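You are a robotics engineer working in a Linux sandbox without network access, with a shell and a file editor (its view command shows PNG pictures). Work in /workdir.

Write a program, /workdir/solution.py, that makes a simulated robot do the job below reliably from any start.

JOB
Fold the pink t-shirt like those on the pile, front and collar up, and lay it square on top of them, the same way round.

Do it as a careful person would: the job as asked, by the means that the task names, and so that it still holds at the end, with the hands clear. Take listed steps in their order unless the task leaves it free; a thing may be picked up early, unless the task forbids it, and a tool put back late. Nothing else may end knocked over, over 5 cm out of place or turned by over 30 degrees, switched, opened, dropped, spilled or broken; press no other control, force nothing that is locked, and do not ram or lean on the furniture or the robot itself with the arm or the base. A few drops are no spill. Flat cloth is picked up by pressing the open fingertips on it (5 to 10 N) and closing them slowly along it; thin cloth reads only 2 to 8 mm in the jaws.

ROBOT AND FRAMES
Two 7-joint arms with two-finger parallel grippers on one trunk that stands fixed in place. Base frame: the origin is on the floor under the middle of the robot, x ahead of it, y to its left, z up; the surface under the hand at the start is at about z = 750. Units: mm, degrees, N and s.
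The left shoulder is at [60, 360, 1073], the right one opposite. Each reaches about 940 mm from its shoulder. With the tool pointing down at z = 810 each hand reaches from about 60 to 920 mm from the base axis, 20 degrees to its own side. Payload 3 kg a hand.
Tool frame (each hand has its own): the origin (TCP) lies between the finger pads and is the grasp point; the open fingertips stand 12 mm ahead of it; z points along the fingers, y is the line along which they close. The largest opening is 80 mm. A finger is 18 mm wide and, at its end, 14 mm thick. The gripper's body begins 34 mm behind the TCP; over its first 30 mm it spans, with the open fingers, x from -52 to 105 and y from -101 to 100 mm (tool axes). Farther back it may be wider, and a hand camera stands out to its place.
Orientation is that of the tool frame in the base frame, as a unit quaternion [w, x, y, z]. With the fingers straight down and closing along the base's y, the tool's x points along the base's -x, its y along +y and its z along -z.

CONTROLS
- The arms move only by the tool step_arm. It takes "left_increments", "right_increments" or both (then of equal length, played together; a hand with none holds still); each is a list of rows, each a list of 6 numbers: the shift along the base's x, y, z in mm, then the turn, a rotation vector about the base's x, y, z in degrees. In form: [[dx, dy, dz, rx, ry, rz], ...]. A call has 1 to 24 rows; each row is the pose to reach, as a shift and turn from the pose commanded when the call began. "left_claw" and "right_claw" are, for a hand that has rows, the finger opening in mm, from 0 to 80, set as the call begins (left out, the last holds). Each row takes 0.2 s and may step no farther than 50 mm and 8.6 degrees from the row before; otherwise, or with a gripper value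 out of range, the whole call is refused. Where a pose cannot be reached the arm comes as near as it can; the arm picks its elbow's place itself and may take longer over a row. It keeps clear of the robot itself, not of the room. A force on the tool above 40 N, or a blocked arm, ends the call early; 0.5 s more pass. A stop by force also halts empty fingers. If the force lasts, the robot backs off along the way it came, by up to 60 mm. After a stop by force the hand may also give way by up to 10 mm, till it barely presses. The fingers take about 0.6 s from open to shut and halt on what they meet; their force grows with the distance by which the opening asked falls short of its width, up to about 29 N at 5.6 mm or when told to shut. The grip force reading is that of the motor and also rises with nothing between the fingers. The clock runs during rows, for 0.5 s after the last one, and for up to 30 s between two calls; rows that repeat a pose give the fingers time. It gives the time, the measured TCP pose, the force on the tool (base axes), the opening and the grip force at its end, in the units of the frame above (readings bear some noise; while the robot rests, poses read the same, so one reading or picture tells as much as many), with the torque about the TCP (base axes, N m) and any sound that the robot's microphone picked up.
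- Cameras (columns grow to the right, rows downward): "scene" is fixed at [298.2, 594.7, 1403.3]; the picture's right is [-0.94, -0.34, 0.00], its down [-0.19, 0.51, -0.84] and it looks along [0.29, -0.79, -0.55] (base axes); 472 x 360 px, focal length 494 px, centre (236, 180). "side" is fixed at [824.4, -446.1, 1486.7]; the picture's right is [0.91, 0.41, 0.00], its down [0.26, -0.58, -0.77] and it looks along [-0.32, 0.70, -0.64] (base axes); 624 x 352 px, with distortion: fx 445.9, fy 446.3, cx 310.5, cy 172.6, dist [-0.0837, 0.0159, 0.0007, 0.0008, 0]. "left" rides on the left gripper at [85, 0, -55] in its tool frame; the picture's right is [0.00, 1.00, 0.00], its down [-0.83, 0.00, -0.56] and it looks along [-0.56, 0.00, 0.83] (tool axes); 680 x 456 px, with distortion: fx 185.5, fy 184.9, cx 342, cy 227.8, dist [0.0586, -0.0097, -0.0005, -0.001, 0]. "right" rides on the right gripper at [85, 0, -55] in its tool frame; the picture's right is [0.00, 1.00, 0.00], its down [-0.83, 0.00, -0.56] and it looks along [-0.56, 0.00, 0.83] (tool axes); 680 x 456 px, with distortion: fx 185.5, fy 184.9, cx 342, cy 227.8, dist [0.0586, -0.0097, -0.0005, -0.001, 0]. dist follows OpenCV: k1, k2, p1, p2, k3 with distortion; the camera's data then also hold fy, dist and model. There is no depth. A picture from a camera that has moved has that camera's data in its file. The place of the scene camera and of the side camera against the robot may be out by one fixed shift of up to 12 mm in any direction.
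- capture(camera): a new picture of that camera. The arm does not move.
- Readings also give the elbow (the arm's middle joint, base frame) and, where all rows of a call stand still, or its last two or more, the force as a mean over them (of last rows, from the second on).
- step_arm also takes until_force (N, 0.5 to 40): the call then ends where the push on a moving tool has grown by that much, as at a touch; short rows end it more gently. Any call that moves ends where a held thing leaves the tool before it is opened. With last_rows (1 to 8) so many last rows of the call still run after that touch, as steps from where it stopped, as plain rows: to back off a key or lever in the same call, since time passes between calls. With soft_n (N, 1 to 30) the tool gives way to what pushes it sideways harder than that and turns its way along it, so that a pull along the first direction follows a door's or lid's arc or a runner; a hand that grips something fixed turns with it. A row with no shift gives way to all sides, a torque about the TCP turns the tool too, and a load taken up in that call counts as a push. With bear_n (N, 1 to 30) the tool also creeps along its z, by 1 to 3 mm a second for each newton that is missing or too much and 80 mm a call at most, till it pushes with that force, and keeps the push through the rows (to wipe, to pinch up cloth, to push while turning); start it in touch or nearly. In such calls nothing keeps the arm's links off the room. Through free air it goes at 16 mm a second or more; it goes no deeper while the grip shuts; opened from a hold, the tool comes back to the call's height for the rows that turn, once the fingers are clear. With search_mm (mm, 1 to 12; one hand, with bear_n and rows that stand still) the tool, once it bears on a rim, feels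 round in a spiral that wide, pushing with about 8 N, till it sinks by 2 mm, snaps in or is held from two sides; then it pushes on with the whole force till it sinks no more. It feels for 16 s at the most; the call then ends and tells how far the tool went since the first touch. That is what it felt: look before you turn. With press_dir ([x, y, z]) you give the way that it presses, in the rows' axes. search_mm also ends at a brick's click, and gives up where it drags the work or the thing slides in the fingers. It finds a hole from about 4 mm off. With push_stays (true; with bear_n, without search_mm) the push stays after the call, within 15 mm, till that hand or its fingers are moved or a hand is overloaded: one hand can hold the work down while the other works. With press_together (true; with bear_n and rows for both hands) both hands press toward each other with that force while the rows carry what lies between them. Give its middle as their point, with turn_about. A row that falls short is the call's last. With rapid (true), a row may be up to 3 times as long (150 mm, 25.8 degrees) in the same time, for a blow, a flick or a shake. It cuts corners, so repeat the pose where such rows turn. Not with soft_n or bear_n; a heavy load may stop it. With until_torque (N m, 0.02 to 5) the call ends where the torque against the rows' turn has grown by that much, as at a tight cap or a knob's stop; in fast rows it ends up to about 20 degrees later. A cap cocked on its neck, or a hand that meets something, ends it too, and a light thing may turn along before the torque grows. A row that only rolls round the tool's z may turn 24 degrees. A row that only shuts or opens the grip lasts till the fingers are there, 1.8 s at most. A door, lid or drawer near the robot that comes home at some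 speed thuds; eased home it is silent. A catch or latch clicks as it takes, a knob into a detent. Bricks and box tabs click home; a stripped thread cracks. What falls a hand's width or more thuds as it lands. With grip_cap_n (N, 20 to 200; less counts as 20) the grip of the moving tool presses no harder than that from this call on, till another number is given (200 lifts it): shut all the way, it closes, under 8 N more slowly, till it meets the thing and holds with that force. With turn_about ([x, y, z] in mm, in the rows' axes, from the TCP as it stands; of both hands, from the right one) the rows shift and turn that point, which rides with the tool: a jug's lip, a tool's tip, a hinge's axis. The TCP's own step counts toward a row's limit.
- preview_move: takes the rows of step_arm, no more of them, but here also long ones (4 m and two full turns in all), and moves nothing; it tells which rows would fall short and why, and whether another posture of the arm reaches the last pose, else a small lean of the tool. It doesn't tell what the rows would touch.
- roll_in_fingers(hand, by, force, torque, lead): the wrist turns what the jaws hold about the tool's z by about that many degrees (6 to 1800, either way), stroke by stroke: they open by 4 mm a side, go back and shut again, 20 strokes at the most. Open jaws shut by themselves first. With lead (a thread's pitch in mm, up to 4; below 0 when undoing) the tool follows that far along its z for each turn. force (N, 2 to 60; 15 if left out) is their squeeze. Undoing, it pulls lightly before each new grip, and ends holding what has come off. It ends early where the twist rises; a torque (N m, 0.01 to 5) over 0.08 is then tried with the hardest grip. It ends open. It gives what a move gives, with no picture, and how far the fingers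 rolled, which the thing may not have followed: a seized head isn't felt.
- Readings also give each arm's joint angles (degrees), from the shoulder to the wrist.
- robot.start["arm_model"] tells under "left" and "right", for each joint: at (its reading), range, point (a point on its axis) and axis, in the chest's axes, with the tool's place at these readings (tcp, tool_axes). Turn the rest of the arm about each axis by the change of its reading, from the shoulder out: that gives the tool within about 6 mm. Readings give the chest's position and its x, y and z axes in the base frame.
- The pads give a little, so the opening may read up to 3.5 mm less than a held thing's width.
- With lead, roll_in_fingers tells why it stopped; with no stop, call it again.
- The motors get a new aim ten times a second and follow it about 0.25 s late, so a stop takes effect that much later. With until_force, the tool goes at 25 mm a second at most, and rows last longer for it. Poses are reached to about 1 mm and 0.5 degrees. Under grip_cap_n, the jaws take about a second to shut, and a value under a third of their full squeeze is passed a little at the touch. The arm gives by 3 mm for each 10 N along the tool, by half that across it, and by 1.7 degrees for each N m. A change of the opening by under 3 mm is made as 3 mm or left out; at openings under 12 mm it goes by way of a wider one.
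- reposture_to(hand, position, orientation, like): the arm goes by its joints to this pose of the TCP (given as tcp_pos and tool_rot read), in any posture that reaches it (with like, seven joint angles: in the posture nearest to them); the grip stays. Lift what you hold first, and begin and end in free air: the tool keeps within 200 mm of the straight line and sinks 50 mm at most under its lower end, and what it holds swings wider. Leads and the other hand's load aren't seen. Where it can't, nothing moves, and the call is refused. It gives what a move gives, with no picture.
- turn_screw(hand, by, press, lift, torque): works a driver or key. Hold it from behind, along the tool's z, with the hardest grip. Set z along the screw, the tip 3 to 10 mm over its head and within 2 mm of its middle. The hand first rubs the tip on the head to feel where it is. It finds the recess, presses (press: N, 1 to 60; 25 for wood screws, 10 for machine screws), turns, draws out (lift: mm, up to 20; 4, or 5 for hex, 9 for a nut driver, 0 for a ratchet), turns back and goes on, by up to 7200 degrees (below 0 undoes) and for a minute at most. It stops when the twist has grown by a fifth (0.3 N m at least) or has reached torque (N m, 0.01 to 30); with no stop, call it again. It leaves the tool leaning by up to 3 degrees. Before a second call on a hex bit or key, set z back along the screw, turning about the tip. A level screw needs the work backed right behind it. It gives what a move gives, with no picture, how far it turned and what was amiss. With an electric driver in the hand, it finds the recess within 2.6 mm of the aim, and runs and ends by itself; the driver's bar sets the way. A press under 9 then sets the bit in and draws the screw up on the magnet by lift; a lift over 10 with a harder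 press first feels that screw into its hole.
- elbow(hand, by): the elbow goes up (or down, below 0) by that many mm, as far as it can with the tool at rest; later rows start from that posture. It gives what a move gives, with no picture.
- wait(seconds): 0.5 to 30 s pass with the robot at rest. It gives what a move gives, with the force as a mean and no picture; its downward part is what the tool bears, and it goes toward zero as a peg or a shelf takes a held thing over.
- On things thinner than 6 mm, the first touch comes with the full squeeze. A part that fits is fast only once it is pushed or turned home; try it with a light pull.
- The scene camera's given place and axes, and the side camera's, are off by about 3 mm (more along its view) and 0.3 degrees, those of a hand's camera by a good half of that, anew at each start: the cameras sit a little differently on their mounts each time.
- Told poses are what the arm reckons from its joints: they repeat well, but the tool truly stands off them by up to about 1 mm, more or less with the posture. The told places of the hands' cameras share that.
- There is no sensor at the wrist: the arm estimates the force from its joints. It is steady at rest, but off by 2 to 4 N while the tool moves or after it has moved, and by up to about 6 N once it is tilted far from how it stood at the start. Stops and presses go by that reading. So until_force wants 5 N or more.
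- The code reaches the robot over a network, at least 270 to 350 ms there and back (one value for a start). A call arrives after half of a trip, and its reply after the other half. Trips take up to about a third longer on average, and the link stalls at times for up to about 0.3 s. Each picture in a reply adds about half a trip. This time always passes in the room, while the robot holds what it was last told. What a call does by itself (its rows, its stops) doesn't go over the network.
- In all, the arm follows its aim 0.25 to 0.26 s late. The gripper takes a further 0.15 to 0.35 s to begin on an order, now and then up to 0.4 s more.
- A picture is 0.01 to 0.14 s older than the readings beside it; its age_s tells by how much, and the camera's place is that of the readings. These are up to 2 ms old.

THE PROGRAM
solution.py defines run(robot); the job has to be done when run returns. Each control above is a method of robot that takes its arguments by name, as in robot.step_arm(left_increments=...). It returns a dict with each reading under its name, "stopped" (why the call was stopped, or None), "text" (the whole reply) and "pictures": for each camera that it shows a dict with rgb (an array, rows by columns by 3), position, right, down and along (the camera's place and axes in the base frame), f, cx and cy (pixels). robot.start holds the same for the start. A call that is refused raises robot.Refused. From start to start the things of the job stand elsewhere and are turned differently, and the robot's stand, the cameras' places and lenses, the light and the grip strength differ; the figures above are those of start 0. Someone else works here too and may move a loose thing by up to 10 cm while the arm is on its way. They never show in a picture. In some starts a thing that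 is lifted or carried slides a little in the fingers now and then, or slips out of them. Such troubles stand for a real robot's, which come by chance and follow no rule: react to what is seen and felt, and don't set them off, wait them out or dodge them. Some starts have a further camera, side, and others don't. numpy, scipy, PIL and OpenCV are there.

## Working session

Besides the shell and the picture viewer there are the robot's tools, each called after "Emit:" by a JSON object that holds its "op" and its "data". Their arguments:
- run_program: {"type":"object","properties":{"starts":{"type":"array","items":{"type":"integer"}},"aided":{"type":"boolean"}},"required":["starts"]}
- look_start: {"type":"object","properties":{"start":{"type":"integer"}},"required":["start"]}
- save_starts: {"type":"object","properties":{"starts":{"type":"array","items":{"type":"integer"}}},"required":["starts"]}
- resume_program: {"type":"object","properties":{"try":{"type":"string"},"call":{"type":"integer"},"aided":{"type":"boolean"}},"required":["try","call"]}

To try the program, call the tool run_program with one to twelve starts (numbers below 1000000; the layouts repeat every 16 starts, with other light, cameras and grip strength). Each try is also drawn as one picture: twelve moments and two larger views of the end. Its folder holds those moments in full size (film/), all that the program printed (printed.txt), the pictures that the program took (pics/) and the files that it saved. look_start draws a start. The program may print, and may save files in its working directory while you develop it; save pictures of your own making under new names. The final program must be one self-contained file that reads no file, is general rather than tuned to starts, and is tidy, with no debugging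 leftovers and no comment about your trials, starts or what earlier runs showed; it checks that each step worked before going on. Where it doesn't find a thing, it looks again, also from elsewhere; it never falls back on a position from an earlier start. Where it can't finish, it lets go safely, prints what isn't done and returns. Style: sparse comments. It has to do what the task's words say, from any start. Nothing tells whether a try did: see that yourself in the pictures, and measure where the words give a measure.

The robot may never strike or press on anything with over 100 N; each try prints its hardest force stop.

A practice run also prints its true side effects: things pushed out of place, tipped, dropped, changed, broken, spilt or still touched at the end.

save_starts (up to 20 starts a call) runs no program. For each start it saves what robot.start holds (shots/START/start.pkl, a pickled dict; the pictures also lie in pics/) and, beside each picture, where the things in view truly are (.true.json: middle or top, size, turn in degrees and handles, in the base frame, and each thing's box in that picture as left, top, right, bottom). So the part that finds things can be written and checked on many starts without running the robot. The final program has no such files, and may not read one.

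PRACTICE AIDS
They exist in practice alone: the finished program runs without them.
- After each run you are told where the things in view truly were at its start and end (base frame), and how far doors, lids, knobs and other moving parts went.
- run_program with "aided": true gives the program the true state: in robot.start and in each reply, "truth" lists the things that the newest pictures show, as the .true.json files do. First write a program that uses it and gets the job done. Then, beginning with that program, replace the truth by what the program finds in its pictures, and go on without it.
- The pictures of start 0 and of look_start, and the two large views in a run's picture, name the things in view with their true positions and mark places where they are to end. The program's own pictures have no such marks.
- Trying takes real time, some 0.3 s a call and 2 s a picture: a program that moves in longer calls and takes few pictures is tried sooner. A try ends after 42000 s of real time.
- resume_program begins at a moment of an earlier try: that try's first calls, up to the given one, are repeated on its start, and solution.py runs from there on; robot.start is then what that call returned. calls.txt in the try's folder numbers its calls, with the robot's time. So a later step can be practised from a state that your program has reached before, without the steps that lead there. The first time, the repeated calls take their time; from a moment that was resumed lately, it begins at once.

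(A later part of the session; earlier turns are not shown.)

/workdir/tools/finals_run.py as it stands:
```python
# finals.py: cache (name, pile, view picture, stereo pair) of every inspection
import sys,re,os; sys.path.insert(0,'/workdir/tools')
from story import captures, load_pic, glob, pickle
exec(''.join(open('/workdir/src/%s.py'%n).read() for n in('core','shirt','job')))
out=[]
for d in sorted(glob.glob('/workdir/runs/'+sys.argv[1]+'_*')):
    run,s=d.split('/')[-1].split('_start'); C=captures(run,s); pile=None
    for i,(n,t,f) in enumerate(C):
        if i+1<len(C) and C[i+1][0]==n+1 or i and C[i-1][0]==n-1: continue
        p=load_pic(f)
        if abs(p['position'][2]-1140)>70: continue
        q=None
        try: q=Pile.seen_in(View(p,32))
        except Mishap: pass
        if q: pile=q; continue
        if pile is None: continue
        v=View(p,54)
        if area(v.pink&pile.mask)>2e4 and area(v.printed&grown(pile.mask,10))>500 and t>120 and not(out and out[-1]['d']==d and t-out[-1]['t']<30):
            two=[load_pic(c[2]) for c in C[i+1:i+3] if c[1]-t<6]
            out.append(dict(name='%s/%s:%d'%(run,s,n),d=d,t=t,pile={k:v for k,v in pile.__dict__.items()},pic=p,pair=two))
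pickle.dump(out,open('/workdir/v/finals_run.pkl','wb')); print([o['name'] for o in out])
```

```bash
cd /workdir && sed -n 951,1250p solution.py
```

```text
        favoured = direction(SIDE[hand] * 90 + 70 * self.tries)
        scores = points @ favoured + 4 * self.table.reach(hand, points, 790).clip(max=0)
        self.tries += 1
        grip = Grip(points[np.argmax(scores)], 0.0, opening)
        self.pinch({hand: grip}, top=top, others=self.aside(OTHER[hand], grip.xy))
        if top > Pile.HEIGHT:
            self.move([({hand: self.arms.shifted(hand, [0, 0, 100])}, 30),
                       {hand: air_pose(hand, grip.xy, 450, self.arms.yaw(hand))}])
        return hand

    def pick_up_corner(self, mask):
        """Pinch a shirt that lies flat at a corner, where its front and back come up together."""
        options = [(hand, tip) for tip, _ in sharp_corners(mask)[:3] for hand in HANDS
                   if self.table.space(tip) > 0 and self.table.reach(hand, tip, PINCH_REACH) > 0]
        if self.tangled or area(mask) < 4.2e4 or not options:
            return self.pick_up(mask)
        hand, tip = options[self.tries % len(options)]
        self.tries += 1
        self.pinch({hand: tip_grip(mask, tip)}, others=self.aside(OTHER[hand], tip))
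        return hand

    def put_down(self, hand, xy):
        yaw = easy_yaw(hand, xy, 0.0)
        self.move([{**self.aside(OTHER[hand], xy), hand: air_pose(hand, xy + [60, 0], 420, yaw)},
                   ({hand: air_pose(hand, xy - [60, 0], 50, yaw)}, 50)], stride=80)
        return self.let_go(xy, [hand])

    def take_lowest_point(self, holder):
        """Hang the shirt from one hand, trail it out and pinch its end with the other, if it is long enough."""
        taker, arms, space, reach = OTHER[holder], self.arms, self.table.space, self.table.reach
        from_pile = -depth_inside(self.pile.mask)
        _, spot, angle = self.table.best_place(lambda place: [
            reach(holder, place(0, 0), 880), reach(holder, place(600, 0), LOW_REACH),
            self.table.pair_reach(*[place(330, 0), place(600, 0)][::-1 if holder == LEFT else 1], PINCH_REACH),
            reach(taker, place(100, 0), 800), radius(taker, place(100, 0)) - 350, radius(holder, place(600, 0)) - 350,
            space(place(0, 0), 60), space(place(150, 0), 100), space(place(340, 0), 80), space(place(600, 0), -25),
            sample(from_pile, place(470, 0)) - 90, sample(from_pile, place(600, 0)) - 50],
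            SIDE[holder] * 90 + np.arange(-45, 46, 15))
        way, end = direction(angle), spot + 600 * direction(angle)
        yaw = easy_yaw(holder, end, angle, facing=spot)
        rise = {h: arms.shifted(h, [0, 0, 110 if h == holder else 60]) for h in HANDS if arms.pos(h)[2] < TABLE_Z + 250}
        trail = [({holder: air_pose(holder, spot + ahead * way, height, yaw)}, 62)
                 for ahead, height in ((60, 495), (300, 395))]
        self.move([int(self.holds(taker)), (rise, 60),
                   {holder: air_pose(holder, spot, 560, yaw), **self.aside(taker, spot)}, 3, *trail,
                   ({holder: air_pose(holder, end, 130, yaw),
                     taker: self.look_pose(taker, spot + 170 * way + [30, 0], 290)}, 75)], {taker: 60}, 120)
        self.check_hold([holder])
        self.spot = spot + 300 * way
        mask = self.cloth([View(arms.picture(taker))])
        points = places(mask & (self.table.room > 0))
        if len(points) < 500:
            return False
        along = points @ way
        ends = [(tip @ way + 0.7 * pointed, tip) for tip, pointed in sharp_corners(mask) if space(tip) > 0]
        ends.append((along.min() + 100, points[along < along.min() + 2].mean(axis=0)))
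        grip = tip_grip(mask, min(ends, key=lambda option: option[0])[1])
        if np.linalg.norm(grip.xy - end) < 150 or radius(taker, grip.xy) > LOW_REACH:
            return False
        if np.linalg.norm(grip.xy - end) < 270:
            grip.ridge, grip.tilt = angle + np.clip(wrap(grip.ridge - angle), -25, 25), 12.0
        self.pinch({taker: grip}, {taker: easy_yaw(taker, grip.xy, grip.ridge, facing=end)}, inward=way)
        return True

    def open_out(self, holder, regrips):
        self.lays, self.tangled = [], False
        for _ in range(regrips):
            if not self.take_lowest_point(holder):
                return self.put_down(holder, self.spot)
            holder = OTHER[holder]
        return self.stretch_and_lay()

    def stretch_and_lay(self, pair="diagonal"):
        """Pull the shirt taut between the hands and draw it out on the table."""
        arms, space, pair_reach = self.arms, self.table.space, self.table.pair_reach

        def site(span, depth):
            return self.table.best_place(lambda place: [
                pair_reach(place(0, span / 2), place(0, -span / 2), LOW_REACH),
                pair_reach(place(-depth - 50, span / 2), place(-depth - 50, -span / 2), 930) - 40,
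                pair_reach(place(-290, 160), place(-290, -160), PINCH_REACH),
                *[space(place(x, side * y), 12) for x, y in ((0, 250), (-depth, 170)) for side in (1, -1)]],
                range(-50, 51, 10))[1:]

        def abreast(ahead, span, height):
            return {h: air_pose(h, spot + turned((ahead, SIDE[h] * span / 2), angle), height, angle - SIDE[h] * 80)
                    for h in HANDS}

        spot, angle = site(500, 300)
        span = np.clip(np.linalg.norm(arms.pos(LEFT) - arms.pos(RIGHT)) - 20, 225, 420)
        rise = {h: arms.shifted(h, [0, 0, 60]) for h in HANDS}
        self.move([(rise, 60), abreast(-350, span, 390)], stride=85)
        self.check_hold(HANDS)
        arms.move([(abreast(-350, STRETCH[pair][self.slipped], 390), 6)], until_force=5.5)
        self.slipped |= len(self.holders()) < 2
        self.check_hold(HANDS)
        span, legs = np.linalg.norm(arms.pos(LEFT) - arms.pos(RIGHT)) - 14, []
        if span < 390:
            span = max(span - 28, 230)
            spot, angle = site(span, 400)
            legs = [abreast(-450, span, 450), 2, abreast(-440, span, 415)]
        self.move([*legs, abreast(-20, span, 50), abreast(0, span - 14, 16)], stride=58)
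        if len(self.holders()) == 1:
            raise Mishap("the cloth slipped out")
        self.tips = [arms.pos(h)[:2] for h in HANDS]
        return self.let_go(spot + turned((-150 - 40 * bool(legs), 0), angle))

    def folding_margins(self, place):
        table = self.table
        margins = [table.space(place(*mirrored(point, side)), needed) for side in (1, -1)
                   for point, needed in ((HEM, 5), (CUFF, 0), (SLEEVE, 0), (SHOULDER_SEAM, -10), (COLLAR, -20))]
        for side in (1, -1):
            for path in ([place(85, side * 222), place(75, -side * 55)],
                         [place(-195, side * 140), place(-195, side * 40)]):
                margins.append(np.maximum(*[table.path_reach(hand, *path) for hand in HANDS]))
        half_fold = [[place(-195, y), place(180, y)] for y in (80, -80)]
        return margins + [table.shared_reach(*half_fold, (PINCH_REACH - 10, LOW_REACH))]

    def lay_by_hem(self, corners, middle, flip):
        """Lift the shirt by its hem and draw it out on the table, turning it over once or twice."""
        arms, table, (from_side, from_end, opening) = self.arms, self.table, HEM_HOLD
        across = unit(corners[LEFT] - corners[RIGHT])
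        inward = np.sign(normal(across) @ (middle - corners[LEFT])) * normal(across)
        grips = {h: Grip(corners[h] - SIDE[h] * from_side * across + from_end * inward, heading(across), opening)
                 for h in HANDS}
        side = np.sign(normal(inward) @ across) * (-1 if flip else 1)
        half = np.linalg.norm(grips[LEFT].xy - grips[RIGHT].xy) / 2 + 2
        _, centre, angle = table.best_place(lambda place: self.folding_margins(place) + [
            table.pair_reach(place(-170, side * half), place(-170, -side * half), LOW_REACH),
            table.pair_reach(place(235, side * half), place(235, -side * half), HIGH_REACH) + 15],
            np.arange(-80, 81, 5) + (0 if side > 0 else 180))
        swing = wrap(angle + side * 90 - heading(across))
        yaws = {h: easy_yaw(h, g.xy, g.ridge, swing, centre, grips[OTHER[h]].xy) for h, g in grips.items()}
        self.pinch(grips, yaws, inward=inward)

        def abreast(ahead, height):
            return {h: air_pose(h, centre + turned((-ahead, SIDE[h] * side * half), angle), height, yaws[h] + swing)
                    for h in HANDS}

        def fits(ahead):
            return all(slack(h, *pose) > 5 and table.to_wall(pose[0][:2]) > HAND_RADIUS - 5
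                       for h, pose in abreast(ahead, 410).items())

        def farthest(choices):
            return next(filter(fits, choices), choices[-1])

        start, legs = farthest(range(-275, -150, 10)), [({h: arms.shifted(h, [*(30 * inward), 70]) for h in HANDS}, 45)]
        if not flip:
            back = farthest(range(150, 20, -10))
            legs += [abreast(back, 410), 3, (abreast(back - 10, 375), 52), (abreast(back - 290, 130), 52)]
        self.move([*legs, abreast(start, 410), 3], stride=70)
        self.check_hold(HANDS)
        self.move([abreast(start + 10, 375), abreast(128, 26), (abreast(168, 10), 25)], stride=52)
        self.lays, self.tips = self.lays + ["hem"], []
        return self.let_go(centre, opening=26, sweep=abreast(168 + SWEEP, 8))

    def share(self, points):
        """Two points by the hand that takes each, if both are known and within reach."""
        if any(point is None for point in points):
            return None
        table = self.table
        left, right = max((points, points[::-1]), key=lambda pair: table.pair_reach(*pair, LOW_REACH))
        if table.pair_reach(left, right, LOW_REACH - 5) < -5 or min(table.space(left), table.space(right)) < -8:
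            return None
        return {LEFT: left, RIGHT: right}

    def spread(self, shirt, stuck):
        """One step toward a shirt that lies open and face down."""
        mask = shirt.mask
        if stuck or self.tangled or area(mask) < 5e4 or len(self.lays) > 5:
            return self.open_out(self.pick_up_corner(mask), 2)
        hems, sleeves = ([shirt.corner(mirrored(point, side)) for side in (1, -1)] for point in (HEM, SLEEVE))
        hem = self.share(hems)
        if hem and 255 < np.linalg.norm(hem[LEFT] - hem[RIGHT]) < 345:
            return self.lay_by_hem(hem, shirt.edge.mean(axis=0), self.front_up(mask) or area(mask) < 1.1e5)
        pairs = [("sleeves", self.share(sleeves))]
        if shirt.error < 8 and area(mask) < 1e5:
            pairs += [("diagonal", self.share([hems[i], sleeves[1 - i]])) for i in (0, 1)]
        else:
            pairs.append(("corners", self.corner_pair(mask, *SIDE_SPAN)))
        pairs.append(("sleeves", self.corner_pair(mask, *SLEEVE_SPAN)))
        for name, pair in pairs:
            if pair and self.lays[-1:] != [name]:
                return self.lay_by_corners(mask, pair, name)
        return self.open_out(self.pick_up_corner(mask), 2)

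    def lay_by_corners(self, mask, pair, name):
        self.lays.append(name)
        self.pinch({h: tip_grip(mask, pair[h]) for h in HANDS})
        return self.stretch_and_lay(name)

    def corner_pair(self, mask, shortest, longest):
        """The sharpest two free corners that lie this far apart, other than the two just let go."""
        def just_held(tip):
            return any(np.linalg.norm(tip - held) < 110 for held in self.tips)

        found = sharp_corners(mask)
        rated = [(pointed + 30 * sum(np.linalg.norm(tip - other) < 130 for other, _ in found), tip)
                 for tip, pointed in found]
        pairs = sorted(itertools.combinations(rated, 2), key=lambda pair: pair[0][0] + pair[1][0])
        shared = (self.share([a, b]) for (_, a), (_, b) in pairs
                  if shortest < np.linalg.norm(a - b) < longest and not (just_held(a) and just_held(b)))
        return next(filter(None, shared), None)

    def ready(self, trunk):
        if trunk.error > 4.8 or trunk.scale.min() < 0.92 or self.front_up(trunk.mask):
            return False
        if min(side * trunk.sleeve_end(side)[1] for side in (1, -1)) < (175 if "hem" in self.lays else 215):
            return False
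        return min(self.folding_margins(trunk.place)) > -35

    # ---- folding

    def fold(self, folds, top, land, arch, sweep, centre, bow=0.0):
        """Carry one or two grips from where their cloth belongs over to their goals, and look at the result."""
        plans, pair_reach = [], self.table.pair_reach
        for hands in ([HANDS, HANDS[::-1]] if len(folds) == 2 else [[LEFT], [RIGHT]]):
            grips, goals, yaws, paths = {}, {}, {}, {}
            for hand, (grip, start, goal), (other, _, _) in zip(hands, folds, folds[::-1]):
                grips[hand], goals[hand] = grip, goal
                yaws[hand] = easy_yaw(hand, grip.xy, grip.ridge, 0.0, goal, None if other is grip else other.xy)
                yaw = unwound(hand, grip.xy, press_pose(hand, grip.xy, top, yaws[hand], grip.tilt)[1])
                halfway = (goal - start) / 2
                crest = 14 + arch * np.linalg.norm(halfway)
                paths[hand] = [air_pose(hand, start + halfway * (1 - np.cos(np.pi * s)) + bow * np.sin(np.pi * s),
                                        top + s * (land - top) + crest * np.sin(np.pi * s) ** 0.7,
                                        yaw + s * (yaws[hand] - yaw), grip.tilt)
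                               for s in np.arange(0.125, 1.01, 0.125).clip(max=0.9999)]
                paths[hand].append(air_pose(hand, goal + sweep * unit(goal - start), land + 2, yaws[hand], grip.tilt))
            margin = self.table.path_reach(hand, grip.xy, goal) if other is grip else min(
                pair_reach(grips[LEFT].xy, grips[RIGHT].xy, PINCH_REACH),
                pair_reach(goals[LEFT], goals[RIGHT], LOW_REACH))
            plans.append((margin, grips, yaws, [{h: paths[h][i] for h in hands} for i in range(9)]))
        margin, grips, yaws, legs = max(plans, key=lambda plan: plan[0])
        if margin < -30:
            raise Mishap("the fold is out of reach")
        idle = {h: self.look_pose(h, centre + [-60, SIDE[h] * 400]) for h in HANDS if h not in grips}
        self.pinch(grips, yaws, top, idle, unit(folds[0][2] - folds[0][1]))
        self.move([(legs[0], 25), *legs[1:-1]])
        self.check_hold(grips)
        return self.let_go(centre, list(grips), 26, legs[-1])

    def sleeve_fold(self, trunk, side, crease):
        """A sleeve that trails toward the collar is first drawn out to where it belongs."""
        from_side, _, opening = SLEEVE_FOLD
        along, out = trunk.sleeve_end(side) * [1, side]
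        trailing = max(along - SLEEVE[0], 0.0)
        grip = Grip(trunk.place(along, side * (out - from_side)), trunk.angle, opening)
        along, out = along - trailing, max(out, min(out + 1.1 * trailing, SLEEVE[1] - 5)) - from_side
        goal = trunk.place(along + SLEEVE_SHIFT, side * (2 * (crease + SLEEVE_TAKEUP) - out))
        return grip, trunk.place(along, side * out), goal

    def hem_fold(self, trunk, side, crease, hem):
        from_side, from_end, opening = HEM_FOLD
        grip = Grip(trunk.hem_corner(side) + turned((from_end, -side * from_side), trunk.angle), trunk.angle, opening)
        goal = trunk.place(hem[0] + from_end, side * (2 * (crease + HEM_TAKEUP) - side * hem[1] + from_side))
        return grip, grip.xy, goal

    def fold_side(self, trunk, side, crease, hem, land):
        """The sleeve, drawn low across the back, turns the whole side over; a hem that stays behind follows."""
        bow = -SLEEVE_BOW * direction(trunk.angle)
        trunk.see(self.fold([self.sleeve_fold(trunk, side, crease)], 3.0, land, SLEEVE_ARCH, 35.0, trunk.centre, bow))
        if side * trunk.side(side, 85, 55) > crease + 30:
            raise Mishap("the sleeve did not stay folded")
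        if side * trunk.side(side, -160, 50) > crease + 21:
            trunk.see(self.fold([self.hem_fold(trunk, side, crease, hem)], 3.0, 20.0, 0.7, 1.0, trunk.centre))

    def fold_sides(self, trunk):
        first = min((1, -1), key=lambda side: side * trunk.sleeve_end(side)[1])
        hems = {side: (trunk.end(-1, side * 110), side * HEM[1] * trunk.scale[1]) for side in (1, -1)}
        for side, land in ((first, 16.0), (-first, 24.0)):
            self.fold_side(trunk, side, self.pile.size[1] / 2, hems[side], land)
        strip = Slab(trunk.mask, trunk.angle)
        if strip.length < 385 or abs(strip.width - self.pile.size[1]) > 28 or strip.fill < 0.9:
            raise Mishap("the sides are not folded straight")
        return strip

    def fold_half(self, strip):
        """Fold the hem over toward the collar; the packet's length runs from the crease to the collar."""
        from_side, from_end, opening = END_FOLD
        crease = strip.length / 2 - self.pile.size[0] + 6 - HALF_TAKEUP
        left, right = (strip.side(side, 28 - strip.length / 2) for side in (1, -1))
        half = max((left - right) / 2 - from_side, 58.0)
        if left - right < 136:
            raise Mishap("the hem is bunched")
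        folds = []
        for across in (half, -half):
            along = strip.end(-1, (left + right) / 2 + 0.85 * across) + from_end
            grip = Grip(strip.place(along, (left + right) / 2 + across), strip.angle + 90, opening, 16.0)
            folds.append((grip, grip.xy, strip.place(2 * crease - along, across)))
        packet = Slab(self.fold(folds, 6.0, 36.0, 0.4, 35.0, strip.place(crease + 100, 0)), strip.angle)
        if np.abs(packet.size - self.pile.size).max() > 32 or packet.overhang > 28 or packet.fill < 0.85:
            raise Mishap("the hem is not folded square")
        return packet

    # ---- stacking

    def stack(self, packet):
        """Lift the packet by its crease and cuffs and draw it onto the pile collar first, which turns it face up."""
        pile, depth = self.pile, np.clip(packet.length - COLLAR_TO_CUFFS, 62.0, 78.0)
```

```bash
cd /workdir && sed -n 1251,1470p solution.py
```

```text
        opening = min(depth + 9, 80.0)
        middle = np.mean([packet.side(side, 35 - packet.length / 2) for side in (1, -1)])
        grip = Grip(packet.place(packet.end(-1) + depth - opening / 2, middle), packet.angle + 90, opening)
        hang, ahead = packet.length - depth + 27, direction(packet.angle)
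        last = depth - 4 - packet.length / 2
        first, top = last + hang + DRAW, Pile.HEIGHT + hang + 20
        hand = min(HANDS, key=lambda h: max(radius(h, pile.place(first, 0)), radius(h, grip.xy)))
        nearer, sideways, farthest = 0.0, normal(self.table.back), pile.place(first, 0)
        if radius(hand, farthest) > LAY_REACH + 40:
            _, hand, nearer = min((abs(y) + 9 * max(radius(h, farthest + y * sideways) - LAY_REACH, 0), h, y)
                                  for h in HANDS for y in np.arange(-330.0, 331.0, 10.0))
        site = pile.centre + nearer * sideways

        def strain(plan):
            yaw, swing = plan
            return abs(swing) / 20 + max(twist(hand, grip.xy, yaw), twist(hand, site, yaw + swing))

        yaw, swing = min(((wrap(grip.ridge, 180.0) + a, wrap(pile.angle - packet.angle + 180) + b)
                          for a in (-180, 0, 180) for b in (-360, 0, 360)), key=strain)
        self.pinch({hand: grip}, {hand: yaw}, 10.0, self.aside(OTHER[hand], grip.xy), ahead)
        legs = [({hand: air_pose(hand, grip.xy + 15 * ahead, 50, yaw)}, 25),
                ({hand: air_pose(hand, grip.xy + 0.7 * hang * ahead, top + 20, yaw)}, 45)]
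        if nearer:
            waiting = site + 60 * self.table.back + SIDE[hand] * 360 * sideways
            self.move([*legs, {hand: air_pose(hand, waiting, top + 20, yaw + swing / 2)}], stride=55)
            self.check_hold([hand])
            self.draw_pile(OTHER[hand], site)
            swing, pile = swing + wrap(self.pile.angle - pile.angle), self.pile
            legs = [self.aside(OTHER[hand], pile.centre)]

        def above(along, height):
            return {hand: air_pose(hand, pile.place(along, 0), height, yaw + swing)}

        self.move([*legs, (above(first, top + 20), 40), 1], stride=60)
        self.check_hold([hand])
        self.move([7, above(first, top - 10), above(last + 30, Pile.HEIGHT + 34),
                   (above(last, Pile.HEIGHT + 20), 15)], stride=36)
        end = above(last - UNCURL, Pile.HEIGHT + STROKE)
        self.move([1, (above(last - 20, Pile.HEIGHT + STROKE - 2), 12), (end, 18),
                   ({hand: raised(end[hand], 60)}, 35)], {hand: 50})
        return hand

    def stroke(self, hand):
        """Stroke the roll that the grip has left out toward the crease."""
        yaw = easy_yaw(hand, self.pile.centre, self.pile.angle)
        start, end = (air_pose(hand, self.pile.place(along, 0), Pile.HEIGHT + STROKE, yaw) for along in (-14, -135))
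        self.move([{hand: raised(start, 60)}, ({hand: start}, 30), ({hand: end}, 20), ({hand: raised(end, 60)}, 40)],
                  {hand: 80}, 100)

    def flaws(self, hand):
        """What keeps the shirt on the pile from being neatly folded and square on it."""
        pile, view, pair = self.pile, self.view_from_above(self.pile.centre, Pile.HEIGHT + 14, hand), []
        for across in (50, -50):
            self.move([{hand: self.look_pose(hand, pile.centre + [20, across], 240)}], stride=100)
            pair.append(self.arms.picture(hand))
        self.views = [view]
        packet = Slab(self.cloth(self.views), pile.angle)
        points = turned(places(packet.mask) - pile.centre, -pile.angle)
        edges = np.abs(np.percentile(points, [0.3, 99.7], axis=0)) - pile.size / 2
        bare = turned(places(opened(view.teal & grown(packet.mask, 60), 4)) - packet.centre, -packet.angle)
        uncovered = (np.abs(bare) - packet.size / 2).max(initial=0)
        shares_of_limit = {
            "its size differs from the pile's": np.abs(packet.size - pile.size).max() / 24,
            "it is not square on the pile": max(np.abs(edges).max() / 25, uncovered / 25,
                                                abs(wrap(packet.angle - pile.angle)) / 9),
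            "a part of it sticks out": max(packet.overhang / 15, (1 - packet.fill) / 0.14),
            "it is not smooth": max(packet.furrows(view) / 0.2, (packet.crest(pair) - Pile.HEIGHT) / 60,
                                    packet.print_hidden(view) / 0.18),
            "its collar is not in the middle": abs(packet.collar_offset(view)) / 28,
            "its front is not up": 1 - self.front_up(packet.mask)}
        allowed = 0.82 if self.arms.time < FUSSY_UNTIL else 0.96
        return [flaw for flaw, share in shares_of_limit.items() if share > allowed]

    # ---- a pile that is out of reach

    def draw_pile(self, hand, goal):
        """Slide the bare pile with the fingertips on its top."""
        arms, pile, xy = self.arms, self.pile, self.pile.place(-62, 0)
        way = SIDE[hand] * max(SIDE[hand] * bearing(hand, spot) for spot in (xy, xy + goal - pile.centre))
        pose = leaning_pose(hand, xy, Pile.HEIGHT + 2, way)
        self.move([{hand: raised(pose, 200)}, {hand: raised(pose, 60)}, ({hand: raised(pose, 10)}, 25)],
                  {hand: 80}, 100)
        arms.move([({hand: raised(pose, -15)}, 5)], until_force=6)
        self.home, self.pile_drawn = pile.centre if self.home is None else self.home, True
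        arms.move([5, ({hand: arms.shifted(hand, [*(goal - pile.centre), 0])}, 15)], bear_n=14, press_dir=[0, 0, -1])
        arms.move([{hand: arms.shifted(hand, [0, 0, 90])}])
        arms.untwist(hand)
        self.find_pile(goal, hand)
        if np.linalg.norm(self.pile.centre - goal) > 30:
            raise Mishap("the pile did not come along")

    def push_pile(self, shift):
        """Push the pile by the side of its lowest shirt."""
        arms, way = self.arms, unit(shift)
        hand = max(HANDS, key=lambda h: direction(bearing(h, self.home)) @ way)
        reach = ((self.pile.corners() - self.pile.centre) @ way).max()
        side = self.pile.centre - (np.abs(turned(way, -self.pile.angle)) ** 2 @ self.pile.size / 2 + 3) * way
        poses = [leaning_pose(hand, xy, PUSH_HEIGHT, heading(way))
                 for xy in np.linspace(self.pile.centre - (reach + 40) * way, side + shift, 60)]
        end = max(poses, key=lambda pose: pose[0][:2] @ way + 9 * min(slack(hand, *pose) - 3, 0))
        arms.move([self.aside(OTHER[hand], self.home), {hand: raised(poses[0], 220)}], {hand: 80}, 100)
        arms.untwist(hand, 40.0)
        arms.move([{hand: raised(poses[0], 220)}, {hand: raised(poses[0], 50)}, ({hand: poses[0]}, 20),
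                   ({hand: end}, 14)])
        clear = arms.shifted(hand, [*(-60 * way), 10])
        arms.move([({hand: clear}, 25), {hand: raised(clear, 200)}])
        arms.untwist(hand)
        return hand

    def pile_top(self, view, near):
        place = drawn(self.pile.corners() - self.pile.centre + near)
        return Slab(biggest(opened(view.teal | view.pink, 10), place), self.pile.angle)

    def return_pile(self):
        """Push the pile home in stages with the shirt on it, following it by the outline of its top."""
        pile, top = self.pile, self.pile_top(self.views[0], self.pile.centre)
        for pushes in range(6):
            distance = np.linalg.norm(self.home - pile.centre)
            if distance < (24 if pushes < 3 else 40):
                self.pile_drawn = False
                return
            goal = pile.centre + (self.home - pile.centre) / np.ceil(distance / PUSH_STAGE)
            view = self.view_from_above(goal, Pile.HEIGHT + 14, self.push_pile(goal - pile.centre))
            before, top = top, self.pile_top(view, goal)
            pile.centre, pile.angle = pile.centre + top.centre - before.centre, pile.angle + top.angle - before.angle
            pile.see(drawn(pile.corners()))
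        raise Trouble("the pile is not back in its place")

    # ---- the whole

    def set_down(self):
        """Lower whatever the hands hold onto the free table, open them and take them up and apart."""
        arms, holders = self.arms, self.holders()
        if holders:
            middle = np.mean([arms.pos(h)[:2] for h in holders], axis=0)
            place = self.table.roomy_place(middle)
            goals = {h: (arms.pos(h)[:2] + place - middle, arms.yaw(h)) for h in holders}
            for height in (520, 110):
                arms.move([{**self.aside(OTHER[holders[0]], place),
                            **{h: air_pose(h, xy, height, yaw) for h, (xy, yaw) in goals.items()}}])
        arms.move([1, {h: arms.shifted(h, [0, 0, 40]) for h in HANDS}], dict.fromkeys(HANDS, 46))
        for hand in HANDS:
            here = arms.pos(hand)[:2]
            away = unit(here - arms.pos(OTHER[hand])[:2]) + unit(SHOULDER[hand][:2] + [400, 0] - here)
            arms.move([{hand: arms.shifted(hand, [*(50 * away), 70])}])

    def recover(self, again):
        arms, holders = self.arms, self.holders()
        if holders and not again and not self.pile_drawn:
            return self.open_out(holders[0], 1)
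        if holders or again or min(arms.pos(h)[2] for h in HANDS) < TABLE_Z + 250:
            self.set_down()
            for hand in HANDS:
                arms.untwist(hand, 40.0)
        return self.look(self.spot)

    def make_room(self, mask):
        """Get the shirt off a pile that was drawn near, and slide the pile back."""
        if (mask & grown(self.pile.mask, 30)).any():
            self.put_down(self.pick_up(mask), self.pile.centre - 280 * unit(self.home - self.pile.centre))
        self.find_pile(self.pile.centre)
        hand = min(HANDS, key=lambda h: radius(h, self.home))
        self.move([self.aside(OTHER[hand], self.pile.centre)], stride=130)
        self.draw_pile(hand, self.home)
        self.pile_drawn = False
        return self.look(self.spot)

    def finish(self, hand):
        self.stroke(hand)
        flaws = self.flaws(hand)
        if self.pile_drawn and (not flaws or self.arms.time > REFOLD_UNTIL):
            self.return_pile()
        if flaws and self.arms.time > REFOLD_UNTIL:
            raise Trouble("the pink t-shirt lies on the pile, but " + " and ".join(flaws))
        return flaws

    def work(self):
        mask, mishaps = self.survey(), 0
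        self.find_pile(self.teal_spot(self.views))
        while mishaps < 13:
            try:
                if mask is None:
                    mask = self.recover(mishaps > 2)
                if area(mask) < 8000:
                    mask = self.find_shirt()
                if self.pile_drawn:
                    mask = self.make_room(mask)
                shirt = Shirt(mask)
                trunk = Trunk(shirt)
                if mishaps < 3 and self.ready(trunk):
                    self.tangled = True
                    packet = self.fold_half(self.fold_sides(trunk))
                    self.find_pile(self.pile.centre)
                    flaws = self.finish(self.stack(packet))
                    if not flaws:
                        return
                    print("Folding again:", " and ".join(flaws))
                    mask = self.cloth(self.views)
                elif self.arms.time > SPREAD_UNTIL:
                    raise Trouble("the pink t-shirt could not be spread out for folding")
                else:
                    mask = self.spread(shirt, mishaps > 2)
                mishaps = 0
            except Mishap as mishap:
                print("Starting again:", mishap)
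                mask, mishaps = None, mishaps + (3 if isinstance(mishap, Blocked) else 1)
        raise Trouble("the arms cannot get at the pink t-shirt")


def run(robot):
    job = Job(robot)
    try:
        job.work()
    except (Trouble, Mishap, robot.Refused) as trouble:
        print("Not done:", trouble)
        job.set_down()
```

Emit:
{"op": "run_program", "data": {"starts": [332,333,334,335,340,341,342,343,344,345,346,347]}}

```text
start 332: the program ran to its end; ended at 214 s after 88 calls; force stops 0; side effects: none; picture: runs/034_start332/film.png
truly, at the start (base frame, mm): pink t-shirt middle [607.0, 29.0, 772.0], its own corners (two of the hem, then the upper outer ends) [[558.0, 4.0, 753.0], [611.0, 35.0, 752.0], [643.0, -31.0, 751.0], [558.0, 142.0, 752.0]], the middle of its top edge [651.0, 66.0, 752.0], 22% lying open; folded teal t-shirt middle [540.0, -414.0, 781.0], turned -89.0 degrees; folded cream t-shirt middle [550.0, -410.0, 760.0], turned -91.0 degrees
truly, at the end (base frame, mm): pink t-shirt middle [529.0, -413.0, 805.0], its own corners (two of the hem, then the upper outer ends) [[628.0, -355.0, 793.0], [643.0, -484.0, 796.0], [531.0, -377.0, 799.0], [545.0, -452.0, 809.0]], the middle of its top edge [648.0, -416.0, 793.0], 28% lying open; folded teal t-shirt middle [540.0, -414.0, 781.0], turned -89.0 degrees; folded cream t-shirt middle [550.0, -410.0, 760.0], turned -91.0 degrees; perforated press basket middle [605.0, -660.0, 775.0], turned -90.0 degrees; black press plate middle [495.0, -675.0, 765.0], turned -90.0 degrees; pomegranate half middle [390.0, -685.0, 763.0], turned -90.0 degrees; steel juice pan middle [588.0, -775.0, 760.0], turned -90.0 degrees; white drain disc middle [455.0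, -775.0, 754.0], turned -90.0 degrees
truly, parts that move: door lever turns from 0 (shut) to 40 (open) degrees: -0 at the start, -0 to -0 on the way, -0 at the end

start 333: the program ran to its end; ended at 208 s after 85 calls; force stops 0; side effects: none; picture: runs/034_start333/film.png
truly, at the start (base frame, mm): pink t-shirt middle [701.0, -206.0, 772.0], its own corners (two of the hem, then the upper outer ends) [[661.0, -244.0, 753.0], [703.0, -199.0, 752.0], [752.0, -254.0, 751.0], [622.0, -111.0, 752.0]], the middle of its top edge [733.0, -158.0, 752.0], 22% lying open
truly, at the end (base frame, mm): pink t-shirt middle [635.0, -615.0, 805.0], its own corners (two of the hem, then the upper outer ends) [[736.0, -562.0, 803.0], [749.0, -677.0, 795.0], [644.0, -596.0, 801.0], [650.0, -655.0, 796.0]], the middle of its top edge [752.0, -607.0, 793.0], 27% lying open; folded teal t-shirt middle [640.0, -614.0, 781.0], turned -89.0 degrees; folded cream t-shirt middle [650.0, -610.0, 760.0], turned -91.0 degrees; perforated press basket middle [705.0, -860.0, 775.0], turned -90.0 degrees; black press plate middle [595.0, -875.0, 765.0], turned -90.0 degrees; pomegranate half middle [490.0, -885.0, 763.0], turned -90.0 degrees; steel juice pan middle [688.0, -975.0, 760.0], turned -90.0 degrees; white drain disc middle [555.0, -975.0, 754.0], turned -90.0 degrees

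start 334: the program ran to its end; ended at 306 s after 113 calls; force stops 0; side effects: none; picture: runs/034_start334/film.png
truly, at the start (base frame, mm): pink t-shirt middle [565.0, -161.0, 772.0], its own corners (two of the hem, then the upper outer ends) [[518.0, -190.0, 753.0], [568.0, -154.0, 752.0], [605.0, -218.0, 751.0], [507.0, -52.0, 751.0]], the middle of its top edge [606.0, -120.0, 752.0], 22% lying open; folded teal t-shirt middle [490.0, -614.0, 781.0], turned -89.0 degrees; folded cream t-shirt middle [500.0, -610.0, 760.0], turned -91.0 degrees
truly, at the end (base frame, mm): pink t-shirt middle [493.0, -609.0, 806.0], its own corners (two of the hem, then the upper outer ends) [[595.0, -558.0, 797.0], [581.0, -689.0, 793.0], [524.0, -573.0, 813.0], [526.0, -657.0, 801.0]], the middle of its top edge [610.0, -607.0, 783.0], 28% lying open; folded teal t-shirt middle [490.0, -614.0, 781.0], turned -89.0 degrees; folded cream t-shirt middle [500.0, -610.0, 760.0], turned -91.0 degrees; perforated press basket middle [555.0, -860.0, 775.0], turned -90.0 degrees; black press plate middle [445.0, -875.0, 765.0], turned -90.0 degrees; pomegranate half middle [340.0, -885.0, 763.0], turned -90.0 degrees; steel juice pan middle [538.0, -975.0, 760.0], turned -90.0 degrees; white drain disc middle [405.0, -975.0, 754.0], turned -90.0 degrees
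truly, parts that move: door lever turns from 0 (shut) to 40 (open) degrees: -0 at the start, -0 to -0 on the way, -0 at the end

start 335: the program ran to its end; ended at 180 s after 72 calls; force stops 0; side effects: none; picture: runs/034_start335/film.png
truly, at the start (base frame, mm): pink t-shirt middle [668.0, -224.0, 772.0], its own corners (two of the hem, then the upper outer ends) [[615.0, -240.0, 753.0], [673.0, -219.0, 752.0], [692.0, -290.0, 751.0], [641.0, -104.0, 751.0]], the middle of its top edge [719.0, -196.0, 752.0], 22% lying open; folded teal t-shirt middle [640.0, -664.0, 781.0], turned -89.0 degrees; folded cream t-shirt middle [650.0, -660.0, 760.0], turned -91.0 degrees
truly, at the end (base frame, mm): pink t-shirt middle [628.0, -665.0, 807.0], its own corners (two of the hem, then the upper outer ends) [[705.0, -598.0, 806.0], [740.0, -708.0, 797.0], [638.0, -639.0, 801.0], [631.0, -712.0, 797.0]], the middle of its top edge [737.0, -658.0, 794.0], 26% lying open; folded teal t-shirt middle [640.0, -664.0, 781.0], turned -89.0 degrees; folded cream t-shirt middle [650.0, -660.0, 760.0], turned -91.0 degrees; perforated press basket middle [705.0, -910.0, 775.0], turned -90.0 degrees; black press plate middle [595.0, -925.0, 765.0], turned -90.0 degrees; pomegranate half middle [490.0, -935.0, 763.0], turned -90.0 degrees; steel juice pan middle [688.0, -1025.0, 760.0], turned -90.0 degrees; white drain disc middle [555.0, -1025.0, 754.0], turned -90.0 degrees

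start 340: the program ran to its end; ended at 303 s after 111 calls; force stops 1, the hardest at 40 N; side effects: none; picture: runs/034_start340/film.png
truly, at the start (base frame, mm): pink t-shirt middle [727.0, 237.0, 772.0], its own corners (two of the hem, then the upper outer ends) [[698.0, 190.0, 753.0], [727.0, 244.0, 752.0], [789.0, 204.0, 751.0], [626.0, 308.0, 752.0]], the middle of its top edge [745.0, 292.0, 752.0], 22% lying open
truly, at the end (base frame, mm): pink t-shirt middle [954.0, -52.0, 807.0], its own corners (two of the hem, then the upper outer ends) [[978.0, 69.0, 793.0], [1051.0, -43.0, 793.0], [956.0, -3.0, 816.0], [1009.0, -41.0, 805.0]], the middle of its top edge [1057.0, 20.0, 786.0], 28% lying open; folded teal t-shirt middle [952.0, -49.0, 781.0], turned -42.0 degrees; folded cream t-shirt middle [957.0, -38.0, 760.0], turned -45.0 degrees

start 341: the program ran to its end; ended at 216 s after 85 calls; force stops 0; side effects: none; picture: runs/034_start341/film.png
truly, at the start (base frame, mm): pink t-shirt middle [587.0, -282.0, 772.0], its own corners (two of the hem, then the upper outer ends) [[532.0, -290.0, 753.0], [592.0, -278.0, 752.0], [601.0, -351.0, 751.0], [577.0, -159.0, 751.0]], the middle of its top edge [641.0, -261.0, 752.0], 22% lying open; folded teal t-shirt middle [540.0, -714.0, 781.0], turned -89.0 degrees; folded cream t-shirt middle [550.0, -710.0, 760.0], turned -91.0 degrees
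truly, at the end (base frame, mm): pink t-shirt middle [527.0, -717.0, 806.0], its own corners (two of the hem, then the upper outer ends) [[622.0, -686.0, 804.0], [611.0, -789.0, 801.0], [546.0, -664.0, 808.0], [546.0, -761.0, 798.0]], the middle of its top edge [647.0, -701.0, 793.0], 28% lying open; folded teal t-shirt middle [540.0, -714.0, 781.0], turned -89.0 degrees; folded cream t-shirt middle [550.0, -710.0, 760.0], turned -91.0 degrees; perforated press basket middle [605.0, -960.0, 775.0], turned -90.0 degrees; black press plate middle [495.0, -975.0, 765.0], turned -90.0 degrees; pomegranate half middle [390.0, -985.0, 763.0], turned -90.0 degrees; steel juice pan middle [588.0, -1075.0, 760.0], turned -90.0 degrees; white drain disc middle [455.0, -1075.0, 754.0], turned -90.0 degrees

start 342: the program ran to its end; ended at 178 s after 72 calls; force stops 0; side effects: none; picture: runs/034_start342/film.png
truly, at the start (base frame, mm): pink t-shirt middle [650.0, -221.0, 772.0], its own corners (two of the hem, then the upper outer ends) [[607.0, -256.0, 753.0], [653.0, -215.0, 752.0], [698.0, -273.0, 751.0], [579.0, -121.0, 751.0]], the middle of its top edge [686.0, -176.0, 752.0], 22% lying open; folded teal t-shirt middle [590.0, -614.0, 781.0], turned -89.0 degrees; folded cream t-shirt middle [600.0, -610.0, 760.0], turned -91.0 degrees
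truly, at the end (base frame, mm): pink t-shirt middle [571.0, -616.0, 806.0], its own corners (two of the hem, then the upper outer ends) [[637.0, -557.0, 793.0], [659.0, -647.0, 793.0], [586.0, -588.0, 813.0], [596.0, -606.0, 812.0]], the middle of its top edge [693.0, -614.0, 793.0], 25% lying open; folded teal t-shirt middle [590.0, -614.0, 781.0], turned -89.0 degrees; folded cream t-shirt middle [600.0, -610.0, 760.0], turned -91.0 degrees; perforated press basket middle [655.0, -860.0, 775.0], turned -90.0 degrees; black press plate middle [545.0, -875.0, 765.0], turned -90.0 degrees; pomegranate half middle [440.0, -885.0, 763.0], turned -90.0 degrees; steel juice pan middle [638.0, -975.0, 760.0], turned -90.0 degrees; white drain disc middle [505.0, -975.0, 754.0], turned -90.0 degrees

start 343: the program ran to its end; ended at 158 s after 62 calls; force stops 0; side effects: none; picture: runs/034_start343/film.png
truly, at the start (base frame, mm): pink t-shirt middle [570.0, -221.0, 772.0], its own corners (two of the hem, then the upper outer ends) [[520.0, -246.0, 753.0], [574.0, -215.0, 752.0], [605.0, -282.0, 751.0], [522.0, -108.0, 751.0]], the middle of its top edge [615.0, -184.0, 752.0], 22% lying open; folded teal t-shirt middle [540.0, -615.0, 781.0], turned -89.0 degrees; folded cream t-shirt middle [550.0, -611.0, 760.0], turned -91.0 degrees
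truly, at the end (base frame, mm): pink t-shirt middle [524.0, -621.0, 806.0], its own corners (two of the hem, then the upper outer ends) [[640.0, -563.0, 793.0], [618.0, -699.0, 794.0], [531.0, -585.0, 809.0], [522.0, -652.0, 800.0]], the middle of its top edge [640.0, -604.0, 794.0], 26% lying open; folded teal t-shirt middle [540.0, -615.0, 781.0], turned -89.0 degrees; folded cream t-shirt middle [550.0, -611.0, 760.0], turned -91.0 degrees; perforated press basket middle [605.0, -860.0, 775.0], turned -90.0 degrees; black press plate middle [495.0, -875.0, 765.0], turned -90.0 degrees; pomegranate half middle [390.0, -885.0, 763.0], turned -90.0 degrees; steel juice pan middle [588.0, -975.0, 760.0], turned -90.0 degrees; white drain disc middle [455.0, -975.0, 754.0], turned -90.0 degrees

start 344: the program ran to its end; ended at 336 s after 125 calls; force stops 0; side effects: none; picture: runs/034_start344/film.png
truly, at the start (base frame, mm): pink t-shirt middle [642.0, 240.0, 772.0], its own corners (two of the hem, then the upper outer ends) [[606.0, 198.0, 753.0], [644.0, 247.0, 752.0], [698.0, 198.0, 751.0], [554.0, 326.0, 751.0]], the middle of its top edge [669.0, 292.0, 752.0], 22% lying open; folded teal t-shirt middle [887.0, -124.0, 781.0], turned -44.0 degrees; folded cream t-shirt middle [891.0, -114.0, 760.0], turned -46.0 degrees
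truly, at the end (base frame, mm): pink t-shirt middle [881.0, -139.0, 806.0], its own corners (two of the hem, then the upper outer ends) [[923.0, -41.0, 793.0], [1027.0, -110.0, 801.0], [835.0, -100.0, 804.0], [894.0, -83.0, 811.0]], the middle of its top edge [970.0, -69.0, 811.0], 27% lying open; folded teal t-shirt middle [890.0, -126.0, 781.0], turned -45.0 degrees; folded cream t-shirt middle [896.0, -118.0, 760.0], turned -48.0 degrees; pomegranate half middle [972.0, -421.0, 763.0], turned -45.0 degrees

start 345: the program ran to its end; ended at 659 s after 249 calls; force stops 0; side effects: none; picture: runs/034_start345/film.png
truly, at the start (base frame, mm): pink t-shirt middle [644.0, -182.0, 772.0], its own corners (two of the hem, then the upper outer ends) [[598.0, -213.0, 753.0], [648.0, -175.0, 752.0], [687.0, -237.0, 751.0], [582.0, -75.0, 751.0]], the middle of its top edge [684.0, -139.0, 752.0], 22% lying open; folded teal t-shirt middle [590.0, -664.0, 781.0], turned -89.0 degrees; folded cream t-shirt middle [600.0, -660.0, 760.0], turned -91.0 degrees
truly, at the end (base frame, mm): pink t-shirt middle [591.0, -664.0, 809.0], its own corners (two of the hem, then the upper outer ends) [[659.0, -596.0, 793.0], [660.0, -672.0, 799.0], [606.0, -666.0, 809.0], [631.0, -608.0, 814.0]], the middle of its top edge [696.0, -658.0, 839.0], 23% lying open; folded teal t-shirt middle [590.0, -664.0, 781.0], turned -89.0 degrees; folded cream t-shirt middle [600.0, -660.0, 760.0], turned -91.0 degrees; perforated press basket middle [655.0, -910.0, 775.0], turned -90.0 degrees; black press plate middle [545.0, -925.0, 765.0], turned -90.0 degrees; pomegranate half middle [440.0, -935.0, 763.0], turned -90.0 degrees; steel juice pan middle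 [638.0, -1025.0, 760.0], turned -90.0 degrees; white drain disc middle [505.0, -1025.0, 754.0], turned -90.0 degrees
truly, parts that move: door lever turns from 0 (shut) to 40 (open) degrees: -0 at the start, -0 to -0 on the way, -0 at the end
Folding again: a part of it sticks out
Starting again: the cloth slipped out
Starting again: the cloth slipped out
Starting again: the cloth slipped out

start 346: the program ran to its end; ended at 189 s after 73 calls; force stops 0; side effects: none; picture: runs/034_start346/film.png
truly, at the start (base frame, mm): pink t-shirt middle [550.0, -251.0, 772.0], its own corners (two of the hem, then the upper outer ends) [[496.0, -264.0, 753.0], [555.0, -246.0, 752.0], [570.0, -318.0, 751.0], [529.0, -130.0, 752.0]], the middle of its top edge [602.0, -226.0, 752.0], 22% lying open; folded teal t-shirt middle [490.0, -614.0, 781.0], turned -89.0 degrees; folded cream t-shirt middle [500.0, -610.0, 760.0], turned -91.0 degrees
truly, at the end (base frame, mm): pink t-shirt middle [477.0, -619.0, 806.0], its own corners (two of the hem, then the upper outer ends) [[584.0, -565.0, 793.0], [576.0, -685.0, 794.0], [480.0, -578.0, 810.0], [480.0, -661.0, 807.0]], the middle of its top edge [593.0, -627.0, 794.0], 25% lying open; folded teal t-shirt middle [490.0, -614.0, 781.0], turned -89.0 degrees; folded cream t-shirt middle [500.0, -610.0, 760.0], turned -91.0 degrees; perforated press basket middle [555.0, -860.0, 775.0], turned -90.0 degrees; black press plate middle [445.0, -875.0, 765.0], turned -90.0 degrees; pomegranate half middle [340.0, -885.0, 763.0], turned -90.0 degrees; steel juice pan middle [538.0, -975.0, 760.0], turned -90.0 degrees; white drain disc middle [405.0, -975.0, 754.0], turned -90.0 degrees
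truly, parts that move: light switch rocker turns from -7 (shut) to 7 (open) degrees: 7 at the start, 7 to 7 on the way, 7 at the end; door lever turns from 0 (shut) to 40 (open) degrees: -0 at the start, -0 to -0 on the way, -0 at the end

start 347: the program ran to its end; ended at 189 s after 68 calls; force stops 0; side effects: none; picture: runs/034_start347/film.png
truly, at the start (base frame, mm): pink t-shirt middle [590.0, -245.0, 772.0], its own corners (two of the hem, then the upper outer ends) [[537.0, -264.0, 753.0], [594.0, -240.0, 752.0], [617.0, -310.0, 751.0], [557.0, -126.0, 752.0]], the middle of its top edge [639.0, -214.0, 752.0], 22% lying open; folded teal t-shirt middle [490.0, -614.0, 781.0], turned -89.0 degrees; folded cream t-shirt middle [500.0, -610.0, 760.0], turned -91.0 degrees
truly, at the end (base frame, mm): pink t-shirt middle [477.0, -611.0, 807.0], its own corners (two of the hem, then the upper outer ends) [[554.0, -542.0, 802.0], [563.0, -670.0, 797.0], [469.0, -573.0, 797.0], [508.0, -622.0, 807.0]], the middle of its top edge [606.0, -616.0, 792.0], 27% lying open; folded teal t-shirt middle [490.0, -614.0, 781.0], turned -89.0 degrees; folded cream t-shirt middle [500.0, -610.0, 760.0], turned -91.0 degrees; perforated press basket middle [555.0, -860.0, 775.0], turned -90.0 degrees; black press plate middle [445.0, -875.0, 765.0], turned -90.0 degrees; pomegranate half middle [340.0, -885.0, 763.0], turned -90.0 degrees; steel juice pan middle [538.0, -975.0, 760.0], turned -90.0 degrees; white drain disc middle [405.0, -975.0, 754.0], turned -90.0 degrees
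Starting again: the cloth slipped out
```

```bash
cd /workdir && python tools/ends.py 034 332 333 334 335 340 341 342 343 344 345 346 347 && cp v/a.png v/e1.png && python tools/finals_run.py 034 && python tools/measure.py && cp v/a.png v/e2.png
```

```text
['034/332:84', '034/333:81', '034/334:109', '034/335:68', '034/340:89', '034/341:81', '034/342:68', '034/343:58', '034/344:109', '034/345:82', '034/345:245', '034/346:69', '034/347:64']
034/332:84 size=[219. 194.] psize=[221. 186.] edges=[-4.  6. -1.  4.] bare=0 turn=1.8 over=6 fill=0.97 fur=0.05 crest=80 hid=-0.01 collar=-6 []
034/333:81 size=[222. 188.] psize=[221. 184.] edges=[-4.  7.  5. -4.] bare=0 turn=-0.9 over=7 fill=0.96 fur=0.06 crest=74 hid=-0.02 collar=12 []
034/334:109 size=[227. 196.] psize=[222. 184.] edges=[-18.   7.  20.   3.] bare=11 turn=0.3 over=4 fill=0.89 fur=0.08 crest=77 hid=0.07 collar=14 []
034/335:68 size=[216. 198.] psize=[222. 186.] edges=[ 1. 13. -7. -1.] bare=0 turn=-0.7 over=5 fill=0.9 fur=0.06 crest=80 hid=0.02 collar=12 []
034/340:89 size=[223. 185.] psize=[224. 189.] edges=[-4.  4.  2. -6.] bare=0 turn=-1.1 over=5 fill=0.95 fur=0.07 crest=80 hid=0.13 collar=-22 []
034/341:81 size=[228. 192.] psize=[223. 186.] edges=[-0.  6.  0.  1.] bare=0 turn=-2.2 over=5 fill=0.93 fur=0.06 crest=83 hid=-0.05 collar=16 []
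034/342:68 size=[232. 177.] psize=[222. 186.] edges=[10.  2. -4. -8.] bare=0 turn=2.9 over=6 fill=0.94 fur=0.06 crest=80 hid=-0.05 collar=4 []
034/343:58 size=[218. 191.] psize=[222. 186.] edges=[ 3. 12. -5. -2.] bare=0 turn=-4.1 over=6 fill=0.96 fur=0.08 crest=80 hid=-0.07 collar=20 []
034/344:109 size=[214. 178.] psize=[221. 186.] edges=[  2.  12.  -9. -12.] bare=10 turn=-1.9 over=12 fill=0.99 fur=0.09 crest=71 hid=0.06 collar=-4 []
034/345:82 size=[230. 185.] psize=[223. 188.] edges=[ 4. 13.  0. -9.] bare=8 turn=-2.0 over=14 fill=0.96 fur=0.07 crest=80 hid=-0.1 collar=-16 ['a part of it sticks out']
034/345:245 size=[210. 186.] psize=[224. 186.] edges=[-15.   6.  -2.   1.] bare=4 turn=1.8 over=7 fill=0.93 fur=0.13 crest=83 hid=-0.05 collar=8 []
034/346:69 size=[221. 180.] psize=[220. 184.] edges=[ 2.  1. -2. -2.] bare=0 turn=-4.5 over=5 fill=0.95 fur=0.11 crest=80 hid=0.02 collar=-4 []
034/347:64 size=[236. 187.] psize=[222. 186.] edges=[ 0.  1. 12.  5.] bare=0 turn=2.3 over=9 fill=0.92 fur=0.13 crest=80 hid=0.01 collar=0 []
```

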